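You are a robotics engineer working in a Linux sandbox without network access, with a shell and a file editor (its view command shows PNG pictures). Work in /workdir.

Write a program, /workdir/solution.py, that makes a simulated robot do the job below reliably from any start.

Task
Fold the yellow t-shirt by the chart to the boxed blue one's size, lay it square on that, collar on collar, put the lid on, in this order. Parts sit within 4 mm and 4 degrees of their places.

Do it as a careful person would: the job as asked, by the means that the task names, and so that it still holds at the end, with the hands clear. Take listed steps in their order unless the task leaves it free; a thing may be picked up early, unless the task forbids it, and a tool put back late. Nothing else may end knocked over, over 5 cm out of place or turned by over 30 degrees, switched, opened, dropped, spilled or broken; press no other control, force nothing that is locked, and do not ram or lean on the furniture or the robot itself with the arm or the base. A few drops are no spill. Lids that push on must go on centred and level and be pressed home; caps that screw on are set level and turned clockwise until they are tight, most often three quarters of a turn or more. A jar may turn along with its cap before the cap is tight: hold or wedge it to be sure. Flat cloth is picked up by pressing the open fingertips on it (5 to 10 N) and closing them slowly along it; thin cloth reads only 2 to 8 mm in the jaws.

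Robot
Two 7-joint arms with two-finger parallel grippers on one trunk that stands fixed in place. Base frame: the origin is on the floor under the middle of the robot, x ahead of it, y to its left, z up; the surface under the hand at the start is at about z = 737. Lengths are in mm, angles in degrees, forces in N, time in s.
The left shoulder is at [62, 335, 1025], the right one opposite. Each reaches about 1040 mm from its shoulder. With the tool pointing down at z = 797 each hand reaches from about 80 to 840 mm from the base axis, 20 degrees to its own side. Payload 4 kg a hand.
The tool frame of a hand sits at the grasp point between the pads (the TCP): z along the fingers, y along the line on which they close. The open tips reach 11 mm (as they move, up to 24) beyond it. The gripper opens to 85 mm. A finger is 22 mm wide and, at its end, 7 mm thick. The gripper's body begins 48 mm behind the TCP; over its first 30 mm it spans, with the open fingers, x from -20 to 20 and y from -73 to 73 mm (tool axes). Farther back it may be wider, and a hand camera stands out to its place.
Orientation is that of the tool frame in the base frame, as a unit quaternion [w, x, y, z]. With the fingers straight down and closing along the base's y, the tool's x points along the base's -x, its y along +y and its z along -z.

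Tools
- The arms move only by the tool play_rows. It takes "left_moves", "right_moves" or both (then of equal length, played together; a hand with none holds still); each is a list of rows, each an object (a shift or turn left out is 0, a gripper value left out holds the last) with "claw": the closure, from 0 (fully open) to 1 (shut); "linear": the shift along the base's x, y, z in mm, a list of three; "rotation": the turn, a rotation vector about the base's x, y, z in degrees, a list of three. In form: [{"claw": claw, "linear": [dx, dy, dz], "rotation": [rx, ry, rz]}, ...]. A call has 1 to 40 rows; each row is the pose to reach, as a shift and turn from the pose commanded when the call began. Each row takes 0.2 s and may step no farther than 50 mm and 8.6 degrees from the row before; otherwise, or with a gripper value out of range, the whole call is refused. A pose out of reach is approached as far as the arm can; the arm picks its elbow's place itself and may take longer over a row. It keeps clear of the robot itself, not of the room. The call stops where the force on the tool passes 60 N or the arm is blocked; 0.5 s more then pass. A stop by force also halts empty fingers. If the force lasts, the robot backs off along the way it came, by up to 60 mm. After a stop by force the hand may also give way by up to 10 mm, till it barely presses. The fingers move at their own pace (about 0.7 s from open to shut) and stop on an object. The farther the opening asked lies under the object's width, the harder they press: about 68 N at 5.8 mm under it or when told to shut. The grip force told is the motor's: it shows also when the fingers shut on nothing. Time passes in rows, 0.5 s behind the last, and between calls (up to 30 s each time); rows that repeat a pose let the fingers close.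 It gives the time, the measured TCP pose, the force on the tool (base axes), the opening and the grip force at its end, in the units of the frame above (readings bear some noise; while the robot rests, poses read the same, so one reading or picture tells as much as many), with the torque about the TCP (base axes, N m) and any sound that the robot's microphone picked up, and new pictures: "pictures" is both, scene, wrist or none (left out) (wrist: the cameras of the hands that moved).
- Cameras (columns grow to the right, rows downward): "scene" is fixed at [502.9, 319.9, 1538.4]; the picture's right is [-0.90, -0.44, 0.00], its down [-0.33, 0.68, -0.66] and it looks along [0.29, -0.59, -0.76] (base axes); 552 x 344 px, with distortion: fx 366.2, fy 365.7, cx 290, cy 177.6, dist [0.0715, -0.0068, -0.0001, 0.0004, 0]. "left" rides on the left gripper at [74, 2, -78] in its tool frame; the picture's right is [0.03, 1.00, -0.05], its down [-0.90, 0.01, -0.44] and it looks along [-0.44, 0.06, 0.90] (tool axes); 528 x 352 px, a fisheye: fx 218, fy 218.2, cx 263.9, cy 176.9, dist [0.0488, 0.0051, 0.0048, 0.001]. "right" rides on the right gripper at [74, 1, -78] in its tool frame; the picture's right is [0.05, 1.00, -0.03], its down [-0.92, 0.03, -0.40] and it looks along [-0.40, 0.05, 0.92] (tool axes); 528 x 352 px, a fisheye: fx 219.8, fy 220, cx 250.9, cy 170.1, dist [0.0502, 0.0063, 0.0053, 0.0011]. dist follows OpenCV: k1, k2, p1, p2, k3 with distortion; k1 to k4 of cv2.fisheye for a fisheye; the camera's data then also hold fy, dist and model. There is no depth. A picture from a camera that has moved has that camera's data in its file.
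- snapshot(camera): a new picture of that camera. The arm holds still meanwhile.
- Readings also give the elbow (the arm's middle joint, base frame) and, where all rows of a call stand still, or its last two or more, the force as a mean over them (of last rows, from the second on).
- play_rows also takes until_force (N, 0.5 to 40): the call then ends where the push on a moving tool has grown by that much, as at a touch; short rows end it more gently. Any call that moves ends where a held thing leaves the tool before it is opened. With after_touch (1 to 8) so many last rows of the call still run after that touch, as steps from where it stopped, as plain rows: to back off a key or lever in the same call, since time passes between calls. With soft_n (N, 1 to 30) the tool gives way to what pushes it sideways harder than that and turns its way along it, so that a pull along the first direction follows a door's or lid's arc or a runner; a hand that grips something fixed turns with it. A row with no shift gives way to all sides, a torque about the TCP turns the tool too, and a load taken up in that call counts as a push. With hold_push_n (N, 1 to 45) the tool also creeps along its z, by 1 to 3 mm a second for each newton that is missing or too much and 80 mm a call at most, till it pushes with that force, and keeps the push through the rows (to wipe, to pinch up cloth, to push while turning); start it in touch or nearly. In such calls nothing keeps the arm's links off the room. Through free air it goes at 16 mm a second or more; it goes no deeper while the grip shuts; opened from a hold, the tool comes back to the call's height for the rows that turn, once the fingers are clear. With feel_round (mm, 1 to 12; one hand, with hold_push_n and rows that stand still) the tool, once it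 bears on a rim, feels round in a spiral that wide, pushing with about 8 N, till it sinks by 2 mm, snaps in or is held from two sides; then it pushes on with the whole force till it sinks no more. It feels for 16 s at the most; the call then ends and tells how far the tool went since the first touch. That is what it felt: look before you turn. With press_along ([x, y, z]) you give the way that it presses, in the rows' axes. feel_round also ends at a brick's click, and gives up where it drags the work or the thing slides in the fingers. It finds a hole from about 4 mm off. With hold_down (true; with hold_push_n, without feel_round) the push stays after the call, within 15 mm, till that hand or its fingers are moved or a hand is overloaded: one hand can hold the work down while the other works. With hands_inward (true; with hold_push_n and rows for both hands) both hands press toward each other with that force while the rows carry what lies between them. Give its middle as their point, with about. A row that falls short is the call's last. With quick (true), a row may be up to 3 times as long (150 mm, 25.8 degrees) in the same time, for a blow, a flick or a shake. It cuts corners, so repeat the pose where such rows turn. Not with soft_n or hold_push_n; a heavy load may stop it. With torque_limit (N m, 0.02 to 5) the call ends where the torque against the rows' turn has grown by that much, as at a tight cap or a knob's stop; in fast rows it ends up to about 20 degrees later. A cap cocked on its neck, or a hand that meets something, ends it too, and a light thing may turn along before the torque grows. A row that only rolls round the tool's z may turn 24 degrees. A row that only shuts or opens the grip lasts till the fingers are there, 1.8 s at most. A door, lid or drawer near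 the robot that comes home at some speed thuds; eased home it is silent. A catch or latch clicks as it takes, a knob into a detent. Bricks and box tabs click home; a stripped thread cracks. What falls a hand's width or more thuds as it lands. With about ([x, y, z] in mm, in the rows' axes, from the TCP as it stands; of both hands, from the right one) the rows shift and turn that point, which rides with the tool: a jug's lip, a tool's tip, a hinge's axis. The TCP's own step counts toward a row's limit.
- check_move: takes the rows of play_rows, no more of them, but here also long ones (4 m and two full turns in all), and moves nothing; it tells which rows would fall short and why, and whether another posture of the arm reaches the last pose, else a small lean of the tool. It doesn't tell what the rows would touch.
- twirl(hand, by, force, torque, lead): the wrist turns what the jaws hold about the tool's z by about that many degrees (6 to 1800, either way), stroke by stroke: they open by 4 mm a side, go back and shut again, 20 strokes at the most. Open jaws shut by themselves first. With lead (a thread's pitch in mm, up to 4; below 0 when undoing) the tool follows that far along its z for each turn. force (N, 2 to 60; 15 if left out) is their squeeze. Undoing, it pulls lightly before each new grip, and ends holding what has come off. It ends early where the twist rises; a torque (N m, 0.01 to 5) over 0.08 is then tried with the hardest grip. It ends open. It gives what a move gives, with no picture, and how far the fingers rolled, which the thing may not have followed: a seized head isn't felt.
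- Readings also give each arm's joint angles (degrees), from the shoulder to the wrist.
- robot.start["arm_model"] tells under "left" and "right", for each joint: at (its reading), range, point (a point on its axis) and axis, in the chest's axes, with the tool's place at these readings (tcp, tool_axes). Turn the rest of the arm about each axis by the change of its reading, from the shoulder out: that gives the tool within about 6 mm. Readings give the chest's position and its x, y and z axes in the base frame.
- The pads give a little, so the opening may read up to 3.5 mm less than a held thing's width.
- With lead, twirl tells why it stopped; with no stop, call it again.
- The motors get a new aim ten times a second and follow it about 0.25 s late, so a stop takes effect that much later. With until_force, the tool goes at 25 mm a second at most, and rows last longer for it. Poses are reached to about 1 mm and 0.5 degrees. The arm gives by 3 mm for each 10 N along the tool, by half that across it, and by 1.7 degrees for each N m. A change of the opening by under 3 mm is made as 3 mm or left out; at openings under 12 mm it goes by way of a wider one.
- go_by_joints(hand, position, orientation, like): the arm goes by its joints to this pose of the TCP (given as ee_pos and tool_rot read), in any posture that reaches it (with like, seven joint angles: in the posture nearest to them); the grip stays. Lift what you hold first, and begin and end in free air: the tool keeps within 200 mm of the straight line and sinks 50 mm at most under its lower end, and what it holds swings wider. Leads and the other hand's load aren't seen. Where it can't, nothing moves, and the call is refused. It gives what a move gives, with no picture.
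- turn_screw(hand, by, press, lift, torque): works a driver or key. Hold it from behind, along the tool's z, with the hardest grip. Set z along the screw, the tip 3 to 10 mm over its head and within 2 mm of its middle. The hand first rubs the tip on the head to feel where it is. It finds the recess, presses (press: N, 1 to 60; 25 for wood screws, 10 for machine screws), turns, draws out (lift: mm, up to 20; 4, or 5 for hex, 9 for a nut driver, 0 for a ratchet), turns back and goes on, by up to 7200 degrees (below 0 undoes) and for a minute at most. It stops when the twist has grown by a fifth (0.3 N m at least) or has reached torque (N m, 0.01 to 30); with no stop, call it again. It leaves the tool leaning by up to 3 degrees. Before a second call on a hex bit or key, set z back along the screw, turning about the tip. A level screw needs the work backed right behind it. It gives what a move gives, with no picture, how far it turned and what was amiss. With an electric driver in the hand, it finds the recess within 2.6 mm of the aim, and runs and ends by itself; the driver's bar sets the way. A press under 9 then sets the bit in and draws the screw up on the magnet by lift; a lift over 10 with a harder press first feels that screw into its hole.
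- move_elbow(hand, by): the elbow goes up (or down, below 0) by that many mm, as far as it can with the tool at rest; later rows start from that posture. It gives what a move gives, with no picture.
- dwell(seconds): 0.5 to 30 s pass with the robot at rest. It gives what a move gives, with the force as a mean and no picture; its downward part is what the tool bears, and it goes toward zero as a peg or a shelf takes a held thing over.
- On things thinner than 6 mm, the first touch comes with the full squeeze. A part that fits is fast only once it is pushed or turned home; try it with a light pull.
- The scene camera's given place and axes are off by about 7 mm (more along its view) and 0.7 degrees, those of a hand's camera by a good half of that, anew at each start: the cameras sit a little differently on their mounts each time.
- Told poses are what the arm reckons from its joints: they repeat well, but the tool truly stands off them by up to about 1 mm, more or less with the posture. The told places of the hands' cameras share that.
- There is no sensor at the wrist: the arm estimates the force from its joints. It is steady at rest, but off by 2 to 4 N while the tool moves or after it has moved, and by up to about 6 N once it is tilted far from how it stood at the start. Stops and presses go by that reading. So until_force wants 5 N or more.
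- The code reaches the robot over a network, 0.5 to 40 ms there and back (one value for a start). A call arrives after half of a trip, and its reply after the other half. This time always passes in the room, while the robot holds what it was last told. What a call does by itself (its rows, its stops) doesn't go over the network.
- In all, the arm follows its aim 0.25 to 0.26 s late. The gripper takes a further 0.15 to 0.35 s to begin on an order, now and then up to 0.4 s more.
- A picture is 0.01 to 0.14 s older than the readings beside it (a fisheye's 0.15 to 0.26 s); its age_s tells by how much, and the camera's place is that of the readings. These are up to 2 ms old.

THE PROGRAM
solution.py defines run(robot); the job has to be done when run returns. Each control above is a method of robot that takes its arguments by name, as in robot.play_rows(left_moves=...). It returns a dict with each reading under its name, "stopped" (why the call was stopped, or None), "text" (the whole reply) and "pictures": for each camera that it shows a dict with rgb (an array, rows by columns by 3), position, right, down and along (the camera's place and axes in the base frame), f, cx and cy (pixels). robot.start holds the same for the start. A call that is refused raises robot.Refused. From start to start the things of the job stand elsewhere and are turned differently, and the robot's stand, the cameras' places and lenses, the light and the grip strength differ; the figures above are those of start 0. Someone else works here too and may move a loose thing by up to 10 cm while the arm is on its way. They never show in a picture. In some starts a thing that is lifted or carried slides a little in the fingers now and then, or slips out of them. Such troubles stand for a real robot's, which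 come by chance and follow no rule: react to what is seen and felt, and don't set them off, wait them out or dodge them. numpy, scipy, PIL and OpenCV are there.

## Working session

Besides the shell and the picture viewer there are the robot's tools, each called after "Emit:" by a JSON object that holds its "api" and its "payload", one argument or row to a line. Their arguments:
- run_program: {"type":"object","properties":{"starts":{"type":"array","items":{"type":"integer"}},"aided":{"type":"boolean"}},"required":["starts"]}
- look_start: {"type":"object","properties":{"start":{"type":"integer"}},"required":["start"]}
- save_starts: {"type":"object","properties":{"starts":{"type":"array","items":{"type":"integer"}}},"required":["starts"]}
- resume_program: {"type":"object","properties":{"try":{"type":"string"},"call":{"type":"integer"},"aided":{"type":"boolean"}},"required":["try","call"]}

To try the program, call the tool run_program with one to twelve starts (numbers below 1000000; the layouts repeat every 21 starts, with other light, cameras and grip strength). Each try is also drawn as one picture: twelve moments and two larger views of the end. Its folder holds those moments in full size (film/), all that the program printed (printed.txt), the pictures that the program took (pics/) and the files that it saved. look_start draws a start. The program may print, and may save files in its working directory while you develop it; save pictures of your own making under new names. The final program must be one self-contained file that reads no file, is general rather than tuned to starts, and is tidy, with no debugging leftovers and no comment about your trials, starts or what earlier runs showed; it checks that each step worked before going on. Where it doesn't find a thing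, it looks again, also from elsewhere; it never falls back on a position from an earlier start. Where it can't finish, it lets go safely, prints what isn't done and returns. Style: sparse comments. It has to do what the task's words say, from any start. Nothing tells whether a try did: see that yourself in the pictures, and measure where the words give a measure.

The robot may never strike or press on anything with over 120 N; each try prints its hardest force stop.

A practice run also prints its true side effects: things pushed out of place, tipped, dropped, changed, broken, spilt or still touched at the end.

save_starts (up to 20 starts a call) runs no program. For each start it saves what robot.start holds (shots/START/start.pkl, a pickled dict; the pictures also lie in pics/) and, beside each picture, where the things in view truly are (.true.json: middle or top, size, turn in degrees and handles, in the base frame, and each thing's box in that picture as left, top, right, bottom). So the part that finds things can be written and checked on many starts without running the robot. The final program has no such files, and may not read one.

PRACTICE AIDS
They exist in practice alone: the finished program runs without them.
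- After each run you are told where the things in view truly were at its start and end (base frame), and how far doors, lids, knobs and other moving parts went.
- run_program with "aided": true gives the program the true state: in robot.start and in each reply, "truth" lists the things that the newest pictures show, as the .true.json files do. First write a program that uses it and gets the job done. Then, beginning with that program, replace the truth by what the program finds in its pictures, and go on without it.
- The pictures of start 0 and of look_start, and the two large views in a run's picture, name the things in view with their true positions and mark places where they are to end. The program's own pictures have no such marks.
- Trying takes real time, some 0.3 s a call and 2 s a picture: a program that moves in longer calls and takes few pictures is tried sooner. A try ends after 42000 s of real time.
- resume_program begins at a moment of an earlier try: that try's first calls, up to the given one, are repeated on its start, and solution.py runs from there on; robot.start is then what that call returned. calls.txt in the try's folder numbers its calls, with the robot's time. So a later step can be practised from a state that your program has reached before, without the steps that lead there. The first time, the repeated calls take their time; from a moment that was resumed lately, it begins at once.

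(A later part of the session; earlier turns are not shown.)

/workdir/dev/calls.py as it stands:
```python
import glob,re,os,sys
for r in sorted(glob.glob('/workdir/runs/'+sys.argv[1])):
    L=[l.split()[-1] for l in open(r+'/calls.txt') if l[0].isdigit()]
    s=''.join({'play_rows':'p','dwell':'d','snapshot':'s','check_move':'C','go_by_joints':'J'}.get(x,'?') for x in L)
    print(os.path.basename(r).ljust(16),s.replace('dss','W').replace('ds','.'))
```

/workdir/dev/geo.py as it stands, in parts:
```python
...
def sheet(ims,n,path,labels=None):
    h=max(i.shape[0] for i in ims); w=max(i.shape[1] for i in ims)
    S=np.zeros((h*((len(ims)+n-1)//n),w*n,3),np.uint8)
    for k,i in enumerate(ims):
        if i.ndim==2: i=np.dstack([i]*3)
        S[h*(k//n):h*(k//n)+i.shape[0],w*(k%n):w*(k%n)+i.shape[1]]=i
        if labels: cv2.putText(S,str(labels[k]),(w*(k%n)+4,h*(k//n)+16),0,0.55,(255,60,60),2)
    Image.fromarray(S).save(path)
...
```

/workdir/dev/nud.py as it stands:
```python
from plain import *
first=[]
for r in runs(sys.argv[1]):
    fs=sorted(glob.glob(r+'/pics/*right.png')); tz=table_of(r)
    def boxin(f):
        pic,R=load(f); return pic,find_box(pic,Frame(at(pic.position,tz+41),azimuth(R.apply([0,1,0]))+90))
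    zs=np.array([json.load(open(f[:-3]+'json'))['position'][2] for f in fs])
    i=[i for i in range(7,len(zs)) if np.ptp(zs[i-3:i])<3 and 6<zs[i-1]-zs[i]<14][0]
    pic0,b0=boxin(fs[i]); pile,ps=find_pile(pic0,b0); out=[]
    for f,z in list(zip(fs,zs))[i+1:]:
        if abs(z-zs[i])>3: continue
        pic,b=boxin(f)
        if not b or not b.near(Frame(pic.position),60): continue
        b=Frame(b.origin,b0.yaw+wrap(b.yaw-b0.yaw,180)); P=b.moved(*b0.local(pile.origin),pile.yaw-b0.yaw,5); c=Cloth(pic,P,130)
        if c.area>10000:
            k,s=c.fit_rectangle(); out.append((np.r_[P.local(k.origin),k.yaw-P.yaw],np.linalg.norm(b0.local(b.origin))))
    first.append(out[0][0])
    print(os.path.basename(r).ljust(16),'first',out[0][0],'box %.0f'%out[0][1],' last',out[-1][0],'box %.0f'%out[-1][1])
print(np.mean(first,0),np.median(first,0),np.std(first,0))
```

View /workdir/tmp/a.png

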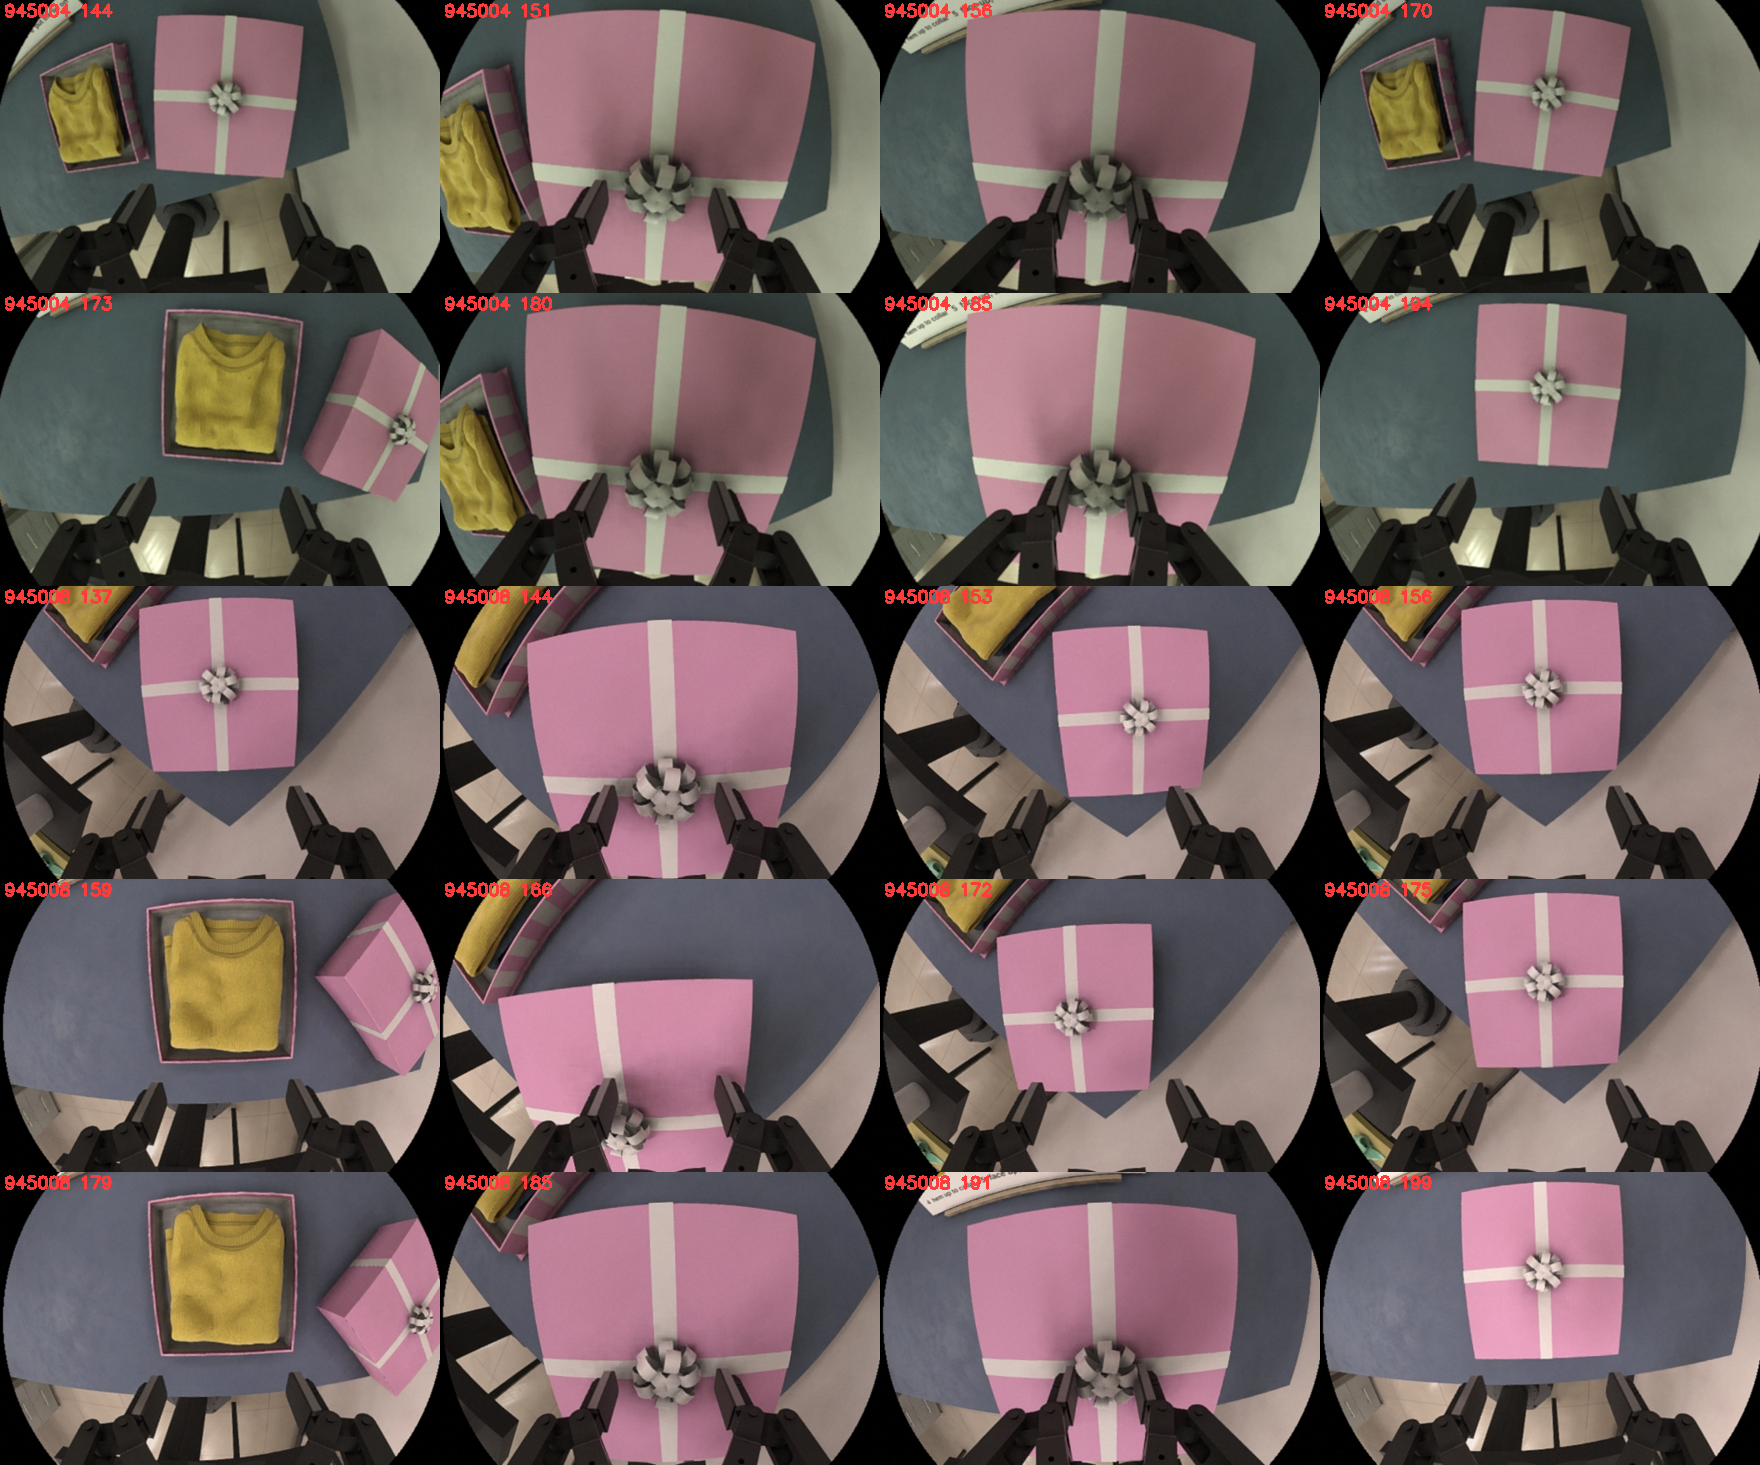

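View /workdir/runs/061_start945004/film.png

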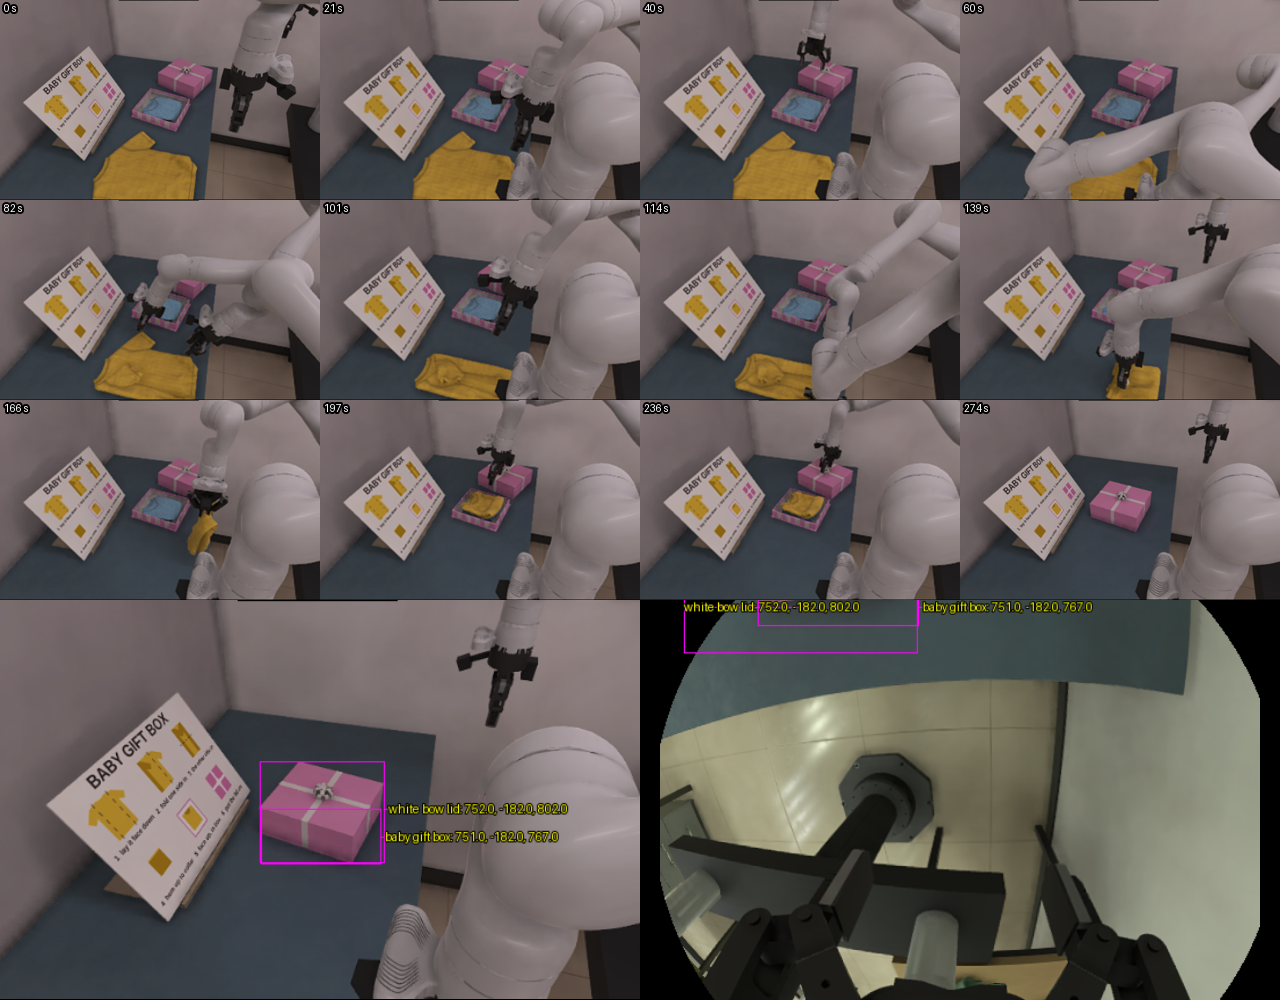

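```bash
cd /workdir; sed -n '/^124 /,/^136 /p' runs/061_start945004/calls.txt | tr '\n' ';'; echo; md5sum solution.py src/old/solution061.py runs/061_start945000/solution.py; grep -nE "^\s*log\(|open\(|pickle|truth|print\(|TODO|STATES" solution.py; echo; grep -nE "^\s*#" solution.py | grep -v -- '-----'; wc -c runs/061_*/printed.txt | tail -1; python3 - <<'E'
import ast,re
s=open('/workdir/solution.py').read(); t=ast.parse(s)
names=[n.name for n in ast.walk(t) if isinstance(n,(ast.FunctionDef,ast.ClassDef))]+re.findall(r'\b[A-Z][A-Z_]{2,}\b',s)
print('unused:',{n for n in names if len(re.findall(r'\b'+n+r'\b',s))<2})
E
```

```text
124 212.8 s snapshot;125 214.8 s play_rows;126 218.1 s play_rows;127 219.1 s dwell;128 220.1 s dwell;129 220.1 s snapshot;130 223.4 s play_rows;131 224.4 s dwell;132 227.3 s play_rows;133 228.3 s dwell;134 233.6 s play_rows;135 234.7 s dwell;136 236.0 s play_rows;
4e7f8ef0e8b17a344922e44723197783  solution.py
4e7f8ef0e8b17a344922e44723197783  src/old/solution061.py
4e7f8ef0e8b17a344922e44723197783  runs/061_start945000/solution.py
1157:        print(f"Stopped: {trouble}. Not done: {', '.join(steps)}.")

337:            # The dark grey gripper sets the white balance.
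416:# Half of a flat t-shirt's outline, from the middle of the hem: hem corner, armpit, cuff, cuff, collar.
419:# Points of that outline, and how far the cloth may fall short of each. A small tuck opens when its side is folded.
816:        # Cloth that is let go taut springs away, so the sweep ends short of the goal and backs off as it rises.
908:            # The first fold also draws the shirt away from the box, to make room for the second.
911:            # A corner that is tucked under is pinched farther in.
915:            # The hem end is folded a little narrower, as it ends up under the collar end.
940:            # Drawing the strip nearer first keeps its collar in reach.
984:        # Fingers that stay flatter than the packet keep its sides from curling under.
994:            # What overhangs droops and looks short, so the fold is reckoned from the far end.
1064:                # The soft packet springs back, so the fingers go a little past the place.
1109:        # A lid that has sunk in the fingers shows a narrower ribbon.
1127:            # A lid that has fallen onto something is first stood level on the table again.
0 total
unused: {'INTER_AREA', 'ZXY', '__call__', 'run', 'INTER_NEAREST', 'INTER_LINEAR', 'BORDER_CONSTANT'}
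```

```bash
cd /workdir; python3 - <<'E'
import sys,glob,os
sys.path.insert(0,'/workdir/dev')
from geo import *
rs=sorted(glob.glob('/workdir/runs/061_*'))
sheet([np.array(Image.open(sorted(glob.glob(r+'/film/*.png'))[-1]).convert('RGB').resize((440,274))) for r in rs],4,'/workdir/tmp/a.png',[r[-6:] for r in rs])
E
```

```text
(no output)
```

View /workdir/tmp/a.png

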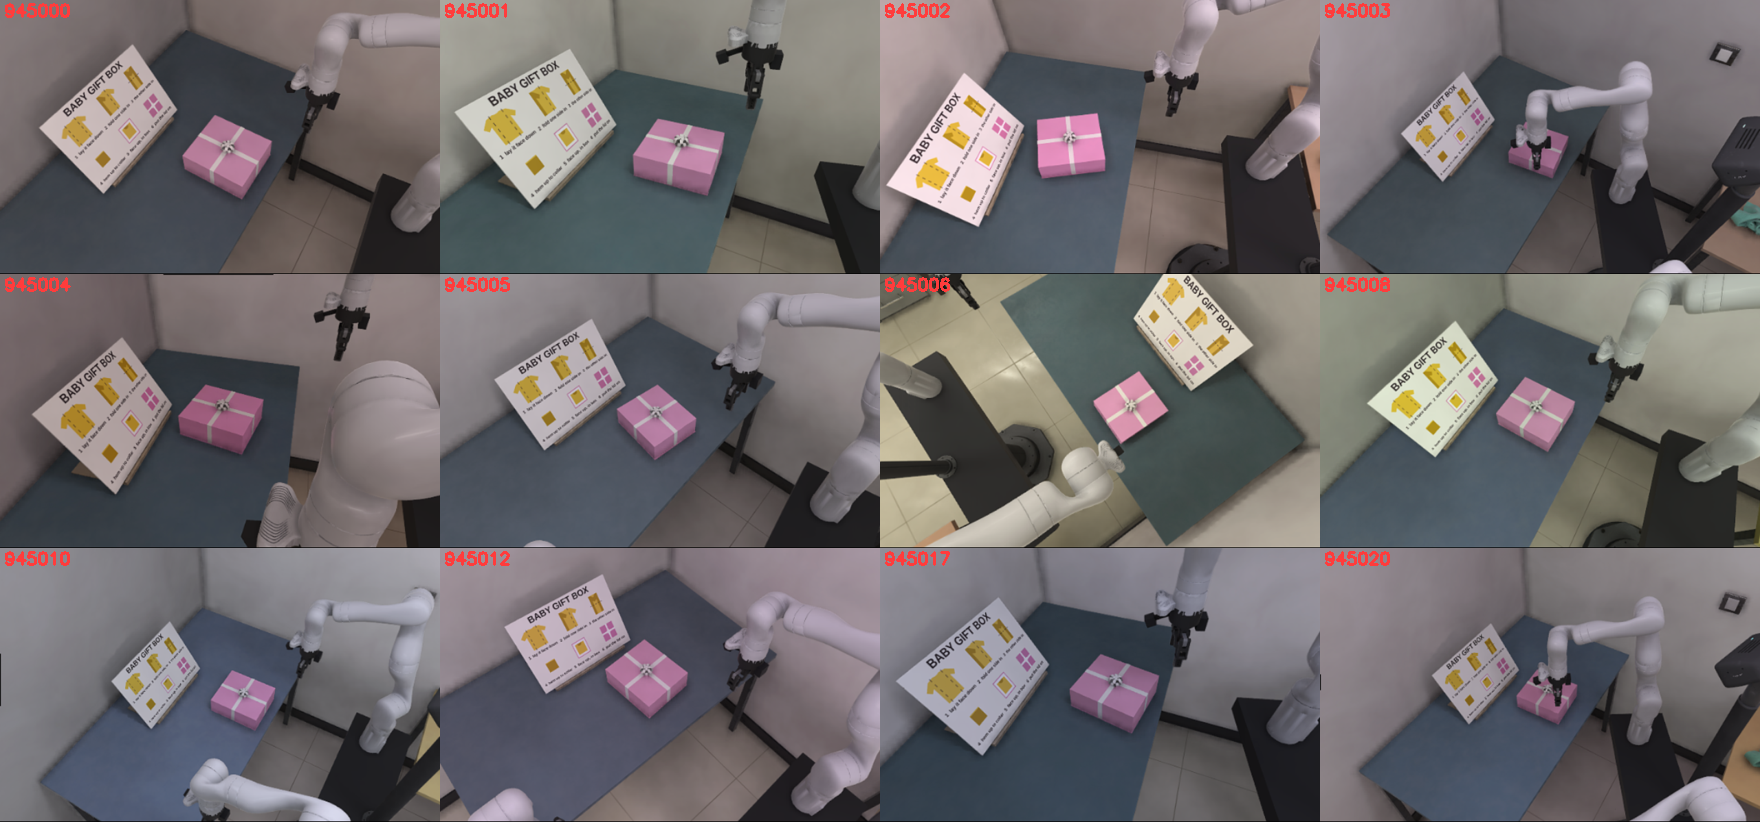

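Emit:
{"api": "run_program", "payload": {
  "starts": [945007,945009,945011,945013,945014,945015,945016,945018,945019]
}}

```text
start 945007: the program ran to its end; ended at 290 s after 174 calls; force stops 0; side effects: none; picture: runs/062_start945007/film.png
truly, at the start (base frame, mm): yellow baby t-shirt middle [641.0, -326.0, 747.0], its own corners (two of the hem, then the upper outer ends) [[558.0, -255.0, 753.0], [571.0, -113.0, 748.0], [832.0, -215.0, 746.0], [577.0, -544.0, 746.0]], the middle of its top edge [765.0, -426.0, 745.0], 96% lying open; white bow lid middle [264.0, -776.0, 797.0], turned -130.0 degrees; folded blue baby t-shirt middle [395.0, -582.0, 760.0]; baby gift box middle [397.0, -583.0, 764.0], turned -127.0 degrees
truly, at the end (base frame, mm): yellow baby t-shirt middle [382.0, -576.0, 778.0], its own corners (two of the hem, then the upper outer ends) [[479.0, -600.0, 781.0], [414.0, -679.0, 776.0], [408.0, -568.0, 776.0], [373.0, -597.0, 770.0]], the middle of its top edge [449.0, -624.0, 783.0], 28% lying open; white bow lid middle [393.0, -582.0, 801.0], turned -127.0 degrees; folded blue baby t-shirt middle [392.0, -580.0, 759.0]; baby gift box middle [392.0, -580.0, 764.0], turned -127.0 degrees

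start 945009: the program ran to its end; ended at 234 s after 141 calls; force stops 0; side effects: none; picture: runs/062_start945009/film.png
truly, at the start (base frame, mm): yellow baby t-shirt middle [713.0, -17.0, 751.0], its own corners (two of the hem, then the upper outer ends) [[506.0, -108.0, 750.0], [567.0, 125.0, 750.0], [842.0, 169.0, 751.0], [755.0, -240.0, 752.0]], the middle of its top edge [870.0, -51.0, 750.0], 100% lying open; white bow lid middle [586.0, -611.0, 800.0], turned -85.0 degrees; folded blue baby t-shirt middle [624.0, -375.0, 765.0]; baby gift box middle [626.0, -374.0, 769.0], turned -90.0 degrees
truly, at the end (base frame, mm): yellow baby t-shirt middle [613.0, -371.0, 785.0], its own corners (two of the hem, then the upper outer ends) [[700.0, -326.0, 786.0], [699.0, -399.0, 784.0], [603.0, -350.0, 782.0], [624.0, -400.0, 777.0]], the middle of its top edge [702.0, -372.0, 794.0], 26% lying open; white bow lid middle [628.0, -374.0, 804.0], turned -89.0 degrees; baby gift box middle [626.0, -374.0, 769.0], turned -89.0 degrees

start 945011: the program ran to its end; ended at 303 s after 189 calls; force stops 0; side effects: none; picture: runs/062_start945011/film.png
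truly, at the start (base frame, mm): yellow baby t-shirt middle [671.0, -281.0, 743.0], its own corners (two of the hem, then the upper outer ends) [[604.0, -247.0, 749.0], [586.0, -71.0, 744.0], [853.0, -155.0, 740.0], [623.0, -503.0, 742.0]], the middle of its top edge [800.0, -370.0, 741.0], 97% lying open; white bow lid middle [310.0, -735.0, 788.0], turned -126.0 degrees; folded blue baby t-shirt middle [436.0, -544.0, 755.0]; baby gift box middle [438.0, -544.0, 758.0], turned -131.0 degrees
truly, at the end (base frame, mm): yellow baby t-shirt middle [426.0, -536.0, 774.0], its own corners (two of the hem, then the upper outer ends) [[520.0, -568.0, 775.0], [469.0, -614.0, 771.0], [451.0, -520.0, 770.0], [408.0, -570.0, 769.0]], the middle of its top edge [486.0, -596.0, 779.0], 26% lying open; white bow lid middle [435.0, -543.0, 792.0], turned -132.0 degrees; folded blue baby t-shirt middle [435.0, -543.0, 754.0]; baby gift box middle [435.0, -542.0, 758.0], turned -131.0 degrees

start 945013: the program ran to its end; ended at 239 s after 142 calls; force stops 0; side effects: none; picture: runs/062_start945013/film.png
truly, at the start (base frame, mm): yellow baby t-shirt middle [733.0, -98.0, 749.0], its own corners (two of the hem, then the upper outer ends) [[606.0, -91.0, 754.0], [584.0, 70.0, 750.0], [864.0, 83.0, 748.0], [768.0, -323.0, 748.0]], the middle of its top edge [888.0, -137.0, 747.0], 100% lying open; white bow lid middle [529.0, -688.0, 795.0], turned -103.0 degrees; folded blue baby t-shirt middle [657.0, -458.0, 762.0]; baby gift box middle [659.0, -457.0, 765.0], turned -99.0 degrees
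truly, at the end (base frame, mm): yellow baby t-shirt middle [651.0, -455.0, 784.0], its own corners (two of the hem, then the upper outer ends) [[735.0, -435.0, 780.0], [727.0, -500.0, 780.0], [673.0, -412.0, 788.0], [661.0, -498.0, 782.0]], the middle of its top edge [742.0, -475.0, 774.0], 28% lying open; white bow lid middle [661.0, -458.0, 799.0], turned -99.0 degrees; folded blue baby t-shirt middle [658.0, -458.0, 761.0]; baby gift box middle [661.0, -457.0, 765.0], turned -99.0 degrees

start 945014: the program ran to its end; ended at 221 s after 131 calls; force stops 0; side effects: none; picture: runs/062_start945014/film.png
truly, at the start (base frame, mm): yellow baby t-shirt middle [706.0, 53.0, 740.0], its own corners (two of the hem, then the upper outer ends) [[514.0, -68.0, 740.0], [534.0, 201.0, 742.0], [809.0, 256.0, 741.0], [778.0, -162.0, 741.0]], the middle of its top edge [866.0, 42.0, 739.0], 100% lying open; white bow lid middle [686.0, -591.0, 788.0], turned -79.0 degrees
truly, at the end (base frame, mm): yellow baby t-shirt middle [633.0, -340.0, 778.0], its own corners (two of the hem, then the upper outer ends) [[678.0, -253.0, 773.0], [728.0, -339.0, 770.0], [621.0, -299.0, 779.0], [663.0, -370.0, 774.0]], the middle of its top edge [717.0, -297.0, 767.0], 28% lying open; white bow lid middle [644.0, -332.0, 792.0], turned -58.0 degrees; baby gift box middle [644.0, -332.0, 757.0], turned -58.0 degrees

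start 945015: the program ran to its end; ended at 269 s after 156 calls; force stops 0; side effects: none; picture: runs/062_start945015/film.png
truly, at the start (base frame, mm): yellow baby t-shirt middle [705.0, 144.0, 735.0], its own corners (two of the hem, then the upper outer ends) [[534.0, -3.0, 733.0], [518.0, 266.0, 736.0], [787.0, 347.0, 734.0], [822.0, -30.0, 734.0]], the middle of its top edge [854.0, 142.0, 736.0], 98% lying open; white bow lid middle [735.0, -464.0, 784.0], turned -76.0 degrees
truly, at the end (base frame, mm): yellow baby t-shirt middle [683.0, -227.0, 769.0], its own corners (two of the hem, then the upper outer ends) [[750.0, -145.0, 762.0], [769.0, -268.0, 759.0], [690.0, -186.0, 772.0], [698.0, -258.0, 762.0]], the middle of its top edge [779.0, -215.0, 759.0], 31% lying open; white bow lid middle [692.0, -223.0, 788.0], turned -76.0 degrees; folded blue baby t-shirt middle [693.0, -224.0, 747.0]; baby gift box middle [694.0, -223.0, 752.0], turned -77.0 degrees

start 945016: the program ran to its end; ended at 229 s after 138 calls; force stops 0; side effects: none; picture: runs/062_start945016/film.png
truly, at the start (base frame, mm): yellow baby t-shirt middle [703.0, 24.0, 740.0], its own corners (two of the hem, then the upper outer ends) [[508.0, -88.0, 739.0], [547.0, 157.0, 740.0], [810.0, 222.0, 739.0], [767.0, -192.0, 741.0]], the middle of its top edge [863.0, 7.0, 739.0], 100% lying open; white bow lid middle [574.0, -619.0, 788.0], turned -103.0 degrees; folded blue baby t-shirt middle [616.0, -315.0, 754.0]; baby gift box middle [618.0, -314.0, 758.0], turned -105.0 degrees
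truly, at the end (base frame, mm): yellow baby t-shirt middle [605.0, -315.0, 774.0], its own corners (two of the hem, then the upper outer ends) [[698.0, -300.0, 774.0], [663.0, -361.0, 770.0], [620.0, -286.0, 772.0], [603.0, -362.0, 767.0]], the middle of its top edge [695.0, -339.0, 766.0], 26% lying open; white bow lid middle [619.0, -320.0, 792.0], turned -105.0 degrees; baby gift box middle [620.0, -320.0, 758.0], turned -104.0 degrees

start 945018: the program ran to its end; ended at 259 s after 154 calls; force stops 0; side effects: none; picture: runs/062_start945018/film.png
truly, at the start (base frame, mm): yellow baby t-shirt middle [727.0, -61.0, 749.0], its own corners (two of the hem, then the upper outer ends) [[676.0, -111.0, 770.0], [571.0, 93.0, 761.0], [851.0, 122.0, 748.0], [755.0, -284.0, 746.0]], the middle of its top edge [874.0, -98.0, 747.0], 92% lying open; white bow lid middle [570.0, -663.0, 796.0], turned -95.0 degrees; folded blue baby t-shirt middle [567.0, -365.0, 762.0]; baby gift box middle [569.0, -365.0, 765.0], turned -106.0 degrees
truly, at the end (base frame, mm): yellow baby t-shirt middle [560.0, -359.0, 782.0], its own corners (two of the hem, then the upper outer ends) [[669.0, -319.0, 770.0], [604.0, -419.0, 777.0], [581.0, -336.0, 780.0], [565.0, -387.0, 787.0]], the middle of its top edge [646.0, -394.0, 774.0], 28% lying open; white bow lid middle [572.0, -365.0, 800.0], turned -106.0 degrees; baby gift box middle [573.0, -366.0, 765.0], turned -106.0 degrees

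start 945019: the program ran to its end; ended at 244 s after 145 calls; force stops 0; side effects: none; picture: runs/062_start945019/film.png
truly, at the start (base frame, mm): yellow baby t-shirt middle [638.0, -296.0, 738.0], its own corners (two of the hem, then the upper outer ends) [[412.0, -305.0, 738.0], [564.0, -83.0, 741.0], [829.0, -173.0, 739.0], [593.0, -519.0, 739.0]], the middle of its top edge [771.0, -387.0, 738.0], 100% lying open; white bow lid middle [210.0, -791.0, 787.0], turned -117.0 degrees
truly, at the end (base frame, mm): yellow baby t-shirt middle [385.0, -586.0, 773.0], its own corners (two of the hem, then the upper outer ends) [[476.0, -588.0, 772.0], [433.0, -676.0, 772.0], [415.0, -549.0, 777.0], [376.0, -632.0, 771.0]], the middle of its top edge [458.0, -641.0, 769.0], 28% lying open; white bow lid middle [393.0, -590.0, 791.0], turned -118.0 degrees; folded blue baby t-shirt middle [393.0, -591.0, 751.0]; baby gift box middle [393.0, -590.0, 756.0], turned -118.0 degrees
```

```bash
cd /workdir/dev; md5sum ../solution.py; python3 corners.py '062_*'; python3 nud.py '062_*'; python3 calls.py '062_*'; python3 judge.py '062_*'; cat ../runs/062_*/printed.txt
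```

```text
4e7f8ef0e8b17a344922e44723197783  ../solution.py
062_start945018 18 [16.8  4.9 15.5 11.2] 0.968 [4.6 3.7]
062_start945014 14 [10.8  7.6 11.9 10.4] 0.992 [-1.2 -2. ]
062_start945007 7 [ 8.1  8.4 12.5  8.8] 0.994 [-6.8 -5.2]
062_start945019 19 [ 5.3  8.  14.   6.8] 0.996 [-4. -2.]
062_start945013 13 [ 8.   5.1 10.8  8.9] 0.998 [2.9 0.2]
062_start945009 9 [ 6.9  7.9 11.8 25.3] 0.968 [9.2 2.4]
062_start945011 11 [ 2.1  7.6  7.3 10.6] 0.996 [-6.8 -4.1]
062_start945016 16 [ 7.1  3.3 10.2 15.6] 0.992 [-2.2  4.3]
062_start945015 15 [ 4.4  3.3 19.  11.9] 0.986 [-4.  -1.3]
9 [ 6.6  8.  12. ]
062_start945007  first [-6.8 -5.2  0.6] box 1  last [-0.8 -2.1 -0.6] box 5
062_start945009  first [ 9.2  2.4 -4.8] box 1  last [ 0.2 -0.6 -0.6] box 1
062_start945011  first [-6.8 -4.1 -2.5] box 1  last [-1.5 -2.4 -2. ] box 4
062_start945013  first [2.9 0.2 1.2] box 0  last [2.8 0.2 1.4] box 0
062_start945014  first [-1.2 -2.  -1.2] box 0  last [-1.4 -1.9 -1.4] box 0
062_start945015  first [-4.  -1.3 -0.9] box 0  last [ 3.4 -0.9 -0.9] box 2
062_start945016  first [-2.2  4.3 -2.8] box 1  last [-1.9  1.9 -1.5] box 6
062_start945018  first [4.6 3.7 1.7] box 1  last [0.4 3.2 0.2] box 3
062_start945019  first [-4.  -2.  -0.5] box 0  last [ 1.9 -1.1 -0.9] box 5
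[-0.9 -0.5 -1. ] [-2.2 -1.3 -0.9] [5.1 3.1 2. ]
062_start945007  pp.p.ppppp.p.p.p.p.p.p.p.CpWpppp.CpWpppp.CpWpppppp.p.CpWpppppp.p.CpWpppWpppp.p.ppppp.pJpppp.pppp.pppppppppp.ppppp.p.p.pppp.ppd.pdppp.p
062_start945009  pp.ppppp.p.p.p.p.p.p.p.CpWpppppp.p.CpWpppppp.p.CpWpppWpppp.p.ppppp.pJpppp.pppp.ppppp.p.p.p.pppp.ppd.pdpppp.p
062_start945011  pp.p.ppppp.p.p.p.p.p.p.p.CpWpppp.CpWpppppp.p.CpWpppppp.p.CpWpppWpppp.p.ppppp.pJpppp.pppp.pppppppppp.ppppp.ppppp.p.p.pppp.pppp.p.p.pppp.ppd.pdpppp.p
062_start945013  pp.ppppp.p.p.p.p.p.p.p.CpWpppp.CpWpppppp.p.CpWpppppp.p.CpWpppWpppp.p.ppppp.pJpppp.pppp.p.p.pppp.ppd.pdpppp.p
062_start945014  pp.ppppp.p.p.p.p.p.p.p.CpWpppppp.p.CpWpppppp.p.CpWpppWpppp.p.ppppp.pJpppp.pppp.p.p.pppp.ppd.pdpppp.p
062_start945015  pp.ppppp.p.p.p.p.p.p.p.CpWpppp.CpWpppppp.p.CpWpppppp.p.CpWpppWpppp.p.ppppp.pJpppp.pppp.pppppppppp.p.p.p.pppp.ppd.pdppp.p
062_start945016  pp.ppppp.p.p.p.p.p.p.p.CpWpppppp.p.CpWpppppp.p.CpWpppWpppp.p.ppppp.pJpppp.pppp.ppppp.p.p.pppp.ppd.pdpppp.p
062_start945018  pp.ppppp.p.p.p.p.p.p.p.CpWpppp.CpWpppppp.p.CpWpppppp.p.CpWpppWpppp.p.ppppp.pJpppp.pppp.pppppppppp.p.p.pppp.ppd.pdpppp.p
062_start945019  pp.p.ppppp.p.p.p.p.p.p.p.CpWpppppp.p.CpWpppppp.p.CpWpppWpppp.p.ppppp.pJpppp.pppp.pppppppppp.p.p.pppp.ppd.pdppp.p
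062_start945007 off [-0.8 -2.1] bb [ 3. -1.] -0.6 size [-3.3 10.4] ext [ 5.5 13.6] past blue 7.8 own 7.7 [10  3  3  3] 
062_start945009 off [ 0.2 -0.6] bb [ 2. -0.] -0.6 size [ 4.5 -1.2] ext [14.5 10.4] past blue 9.3 own 7.2 [ 9  4  7 11] 
062_start945011 off [-1.5 -2.4] bb [1. 0.] -2.0 size [ 0.6 -1.3] ext [10.5  9. ] past blue 6.2 own 8.9 [10  3  6  1] 
062_start945013 off [2.8 0.2] bb [ 7. -1.] 1.4 size [12.5  0.6] ext [22.3  2.2] past blue 18.2 own 8.0 [10  2  2  1] 
062_start945014 off [-1.4 -1.9] bb [ 2. -0.] -1.4 size [13.6  1.9] ext [26.5  5.4] past blue 15.2 own 9.2 [11  6  4  3] 
062_start945015 off [ 3.4 -0.9] bb [ 6. -0.] -0.9 size [11.5 12.2] ext [24.3 15.9] past blue 18.2 own 8.5 [10  3  3  3] 
062_start945016 off [-1.9  1.9] bb [3. 4.] -1.5 size [ 9.2 -6.3] ext [22.6  0.1] past blue 14.3 own 10.5 [12  2  5  5] 
062_start945018 off [0.4 3.2] bb [2. 3.] 0.2 size [2.9 3.4] ext [15.6  9.4] past blue 9.8 own 8.1 [11  5  4  3] 
062_start945019 off [ 1.9 -1.1] bb [ 6. -2.] -0.9 size [ 9.5 -0.6] ext [23.2  2.5] past blue 17.6 own 10.4 [12  3  2  2] 
```

View /workdir/tmp/a.png

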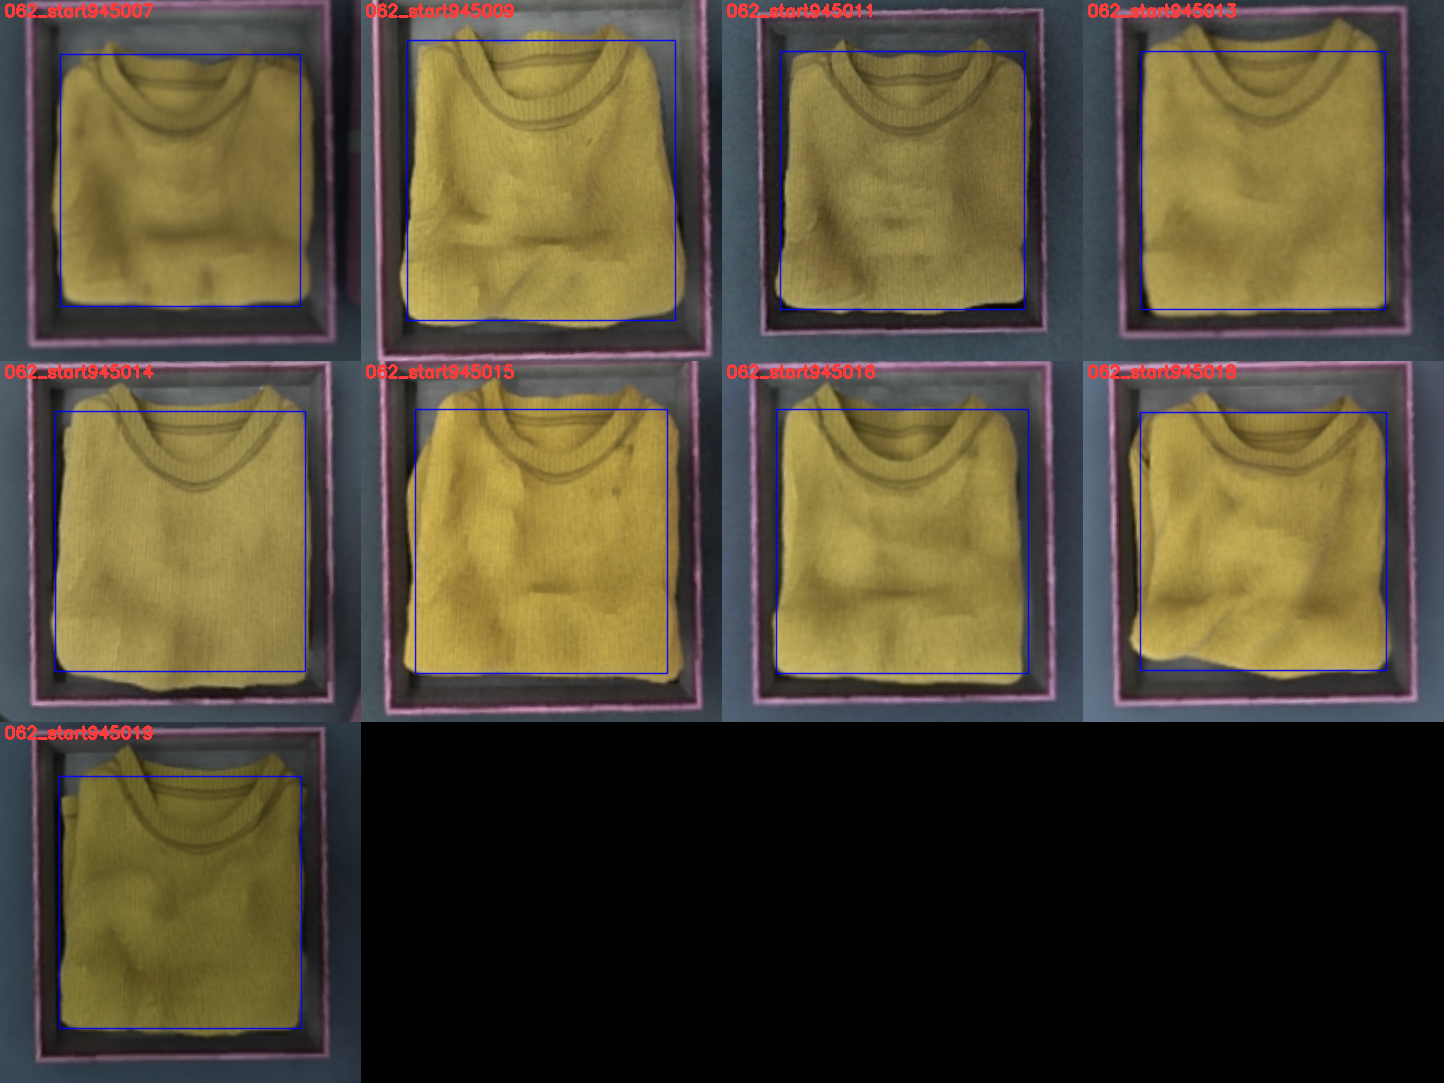

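```bash
cd /workdir; python3 - <<'E'
import sys,glob,os
sys.path.insert(0,'/workdir/dev')
from geo import *
fs=sorted(glob.glob('/workdir/runs/062_start945011/pics/*right.png'))[-8:]
sheet([np.array(Image.open(f).convert('RGB').resize((396,264))) for f in fs],4,'/workdir/tmp/a.png',[os.path.basename(f)[:3] for f in fs])
E
md5sum solution.py runs/062_start945011/solution.py
```

```text
4e7f8ef0e8b17a344922e44723197783  solution.py
4e7f8ef0e8b17a344922e44723197783  runs/062_start945011/solution.py
```

View /workdir/tmp/a.png

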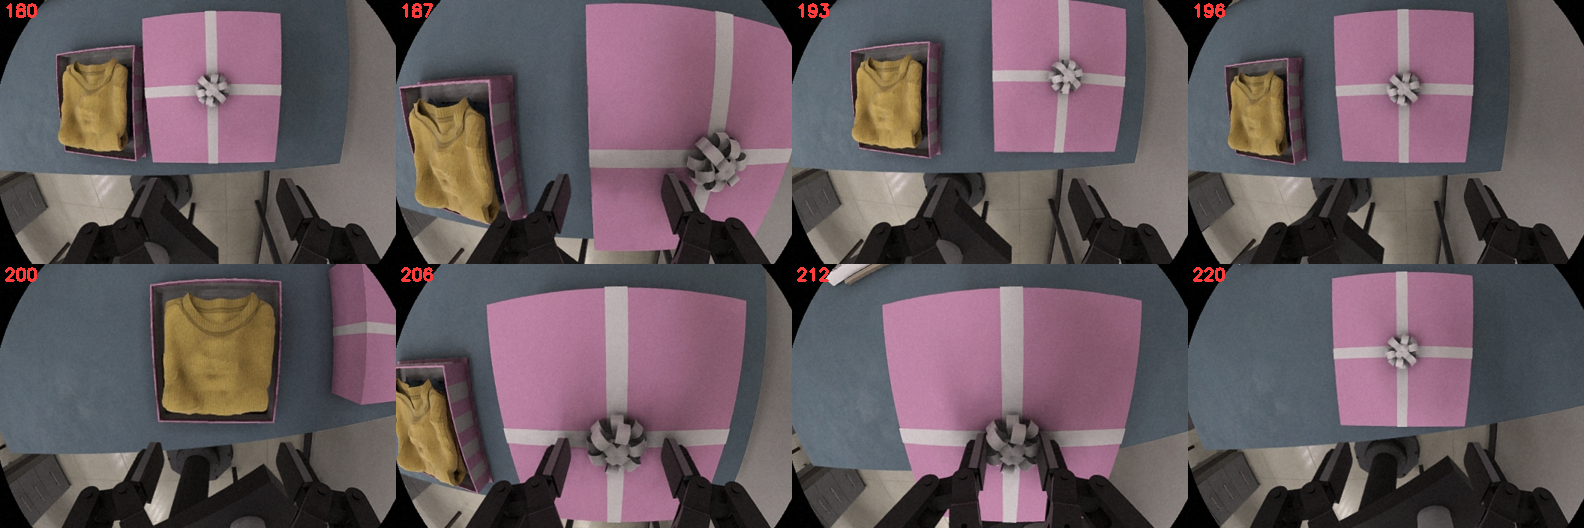

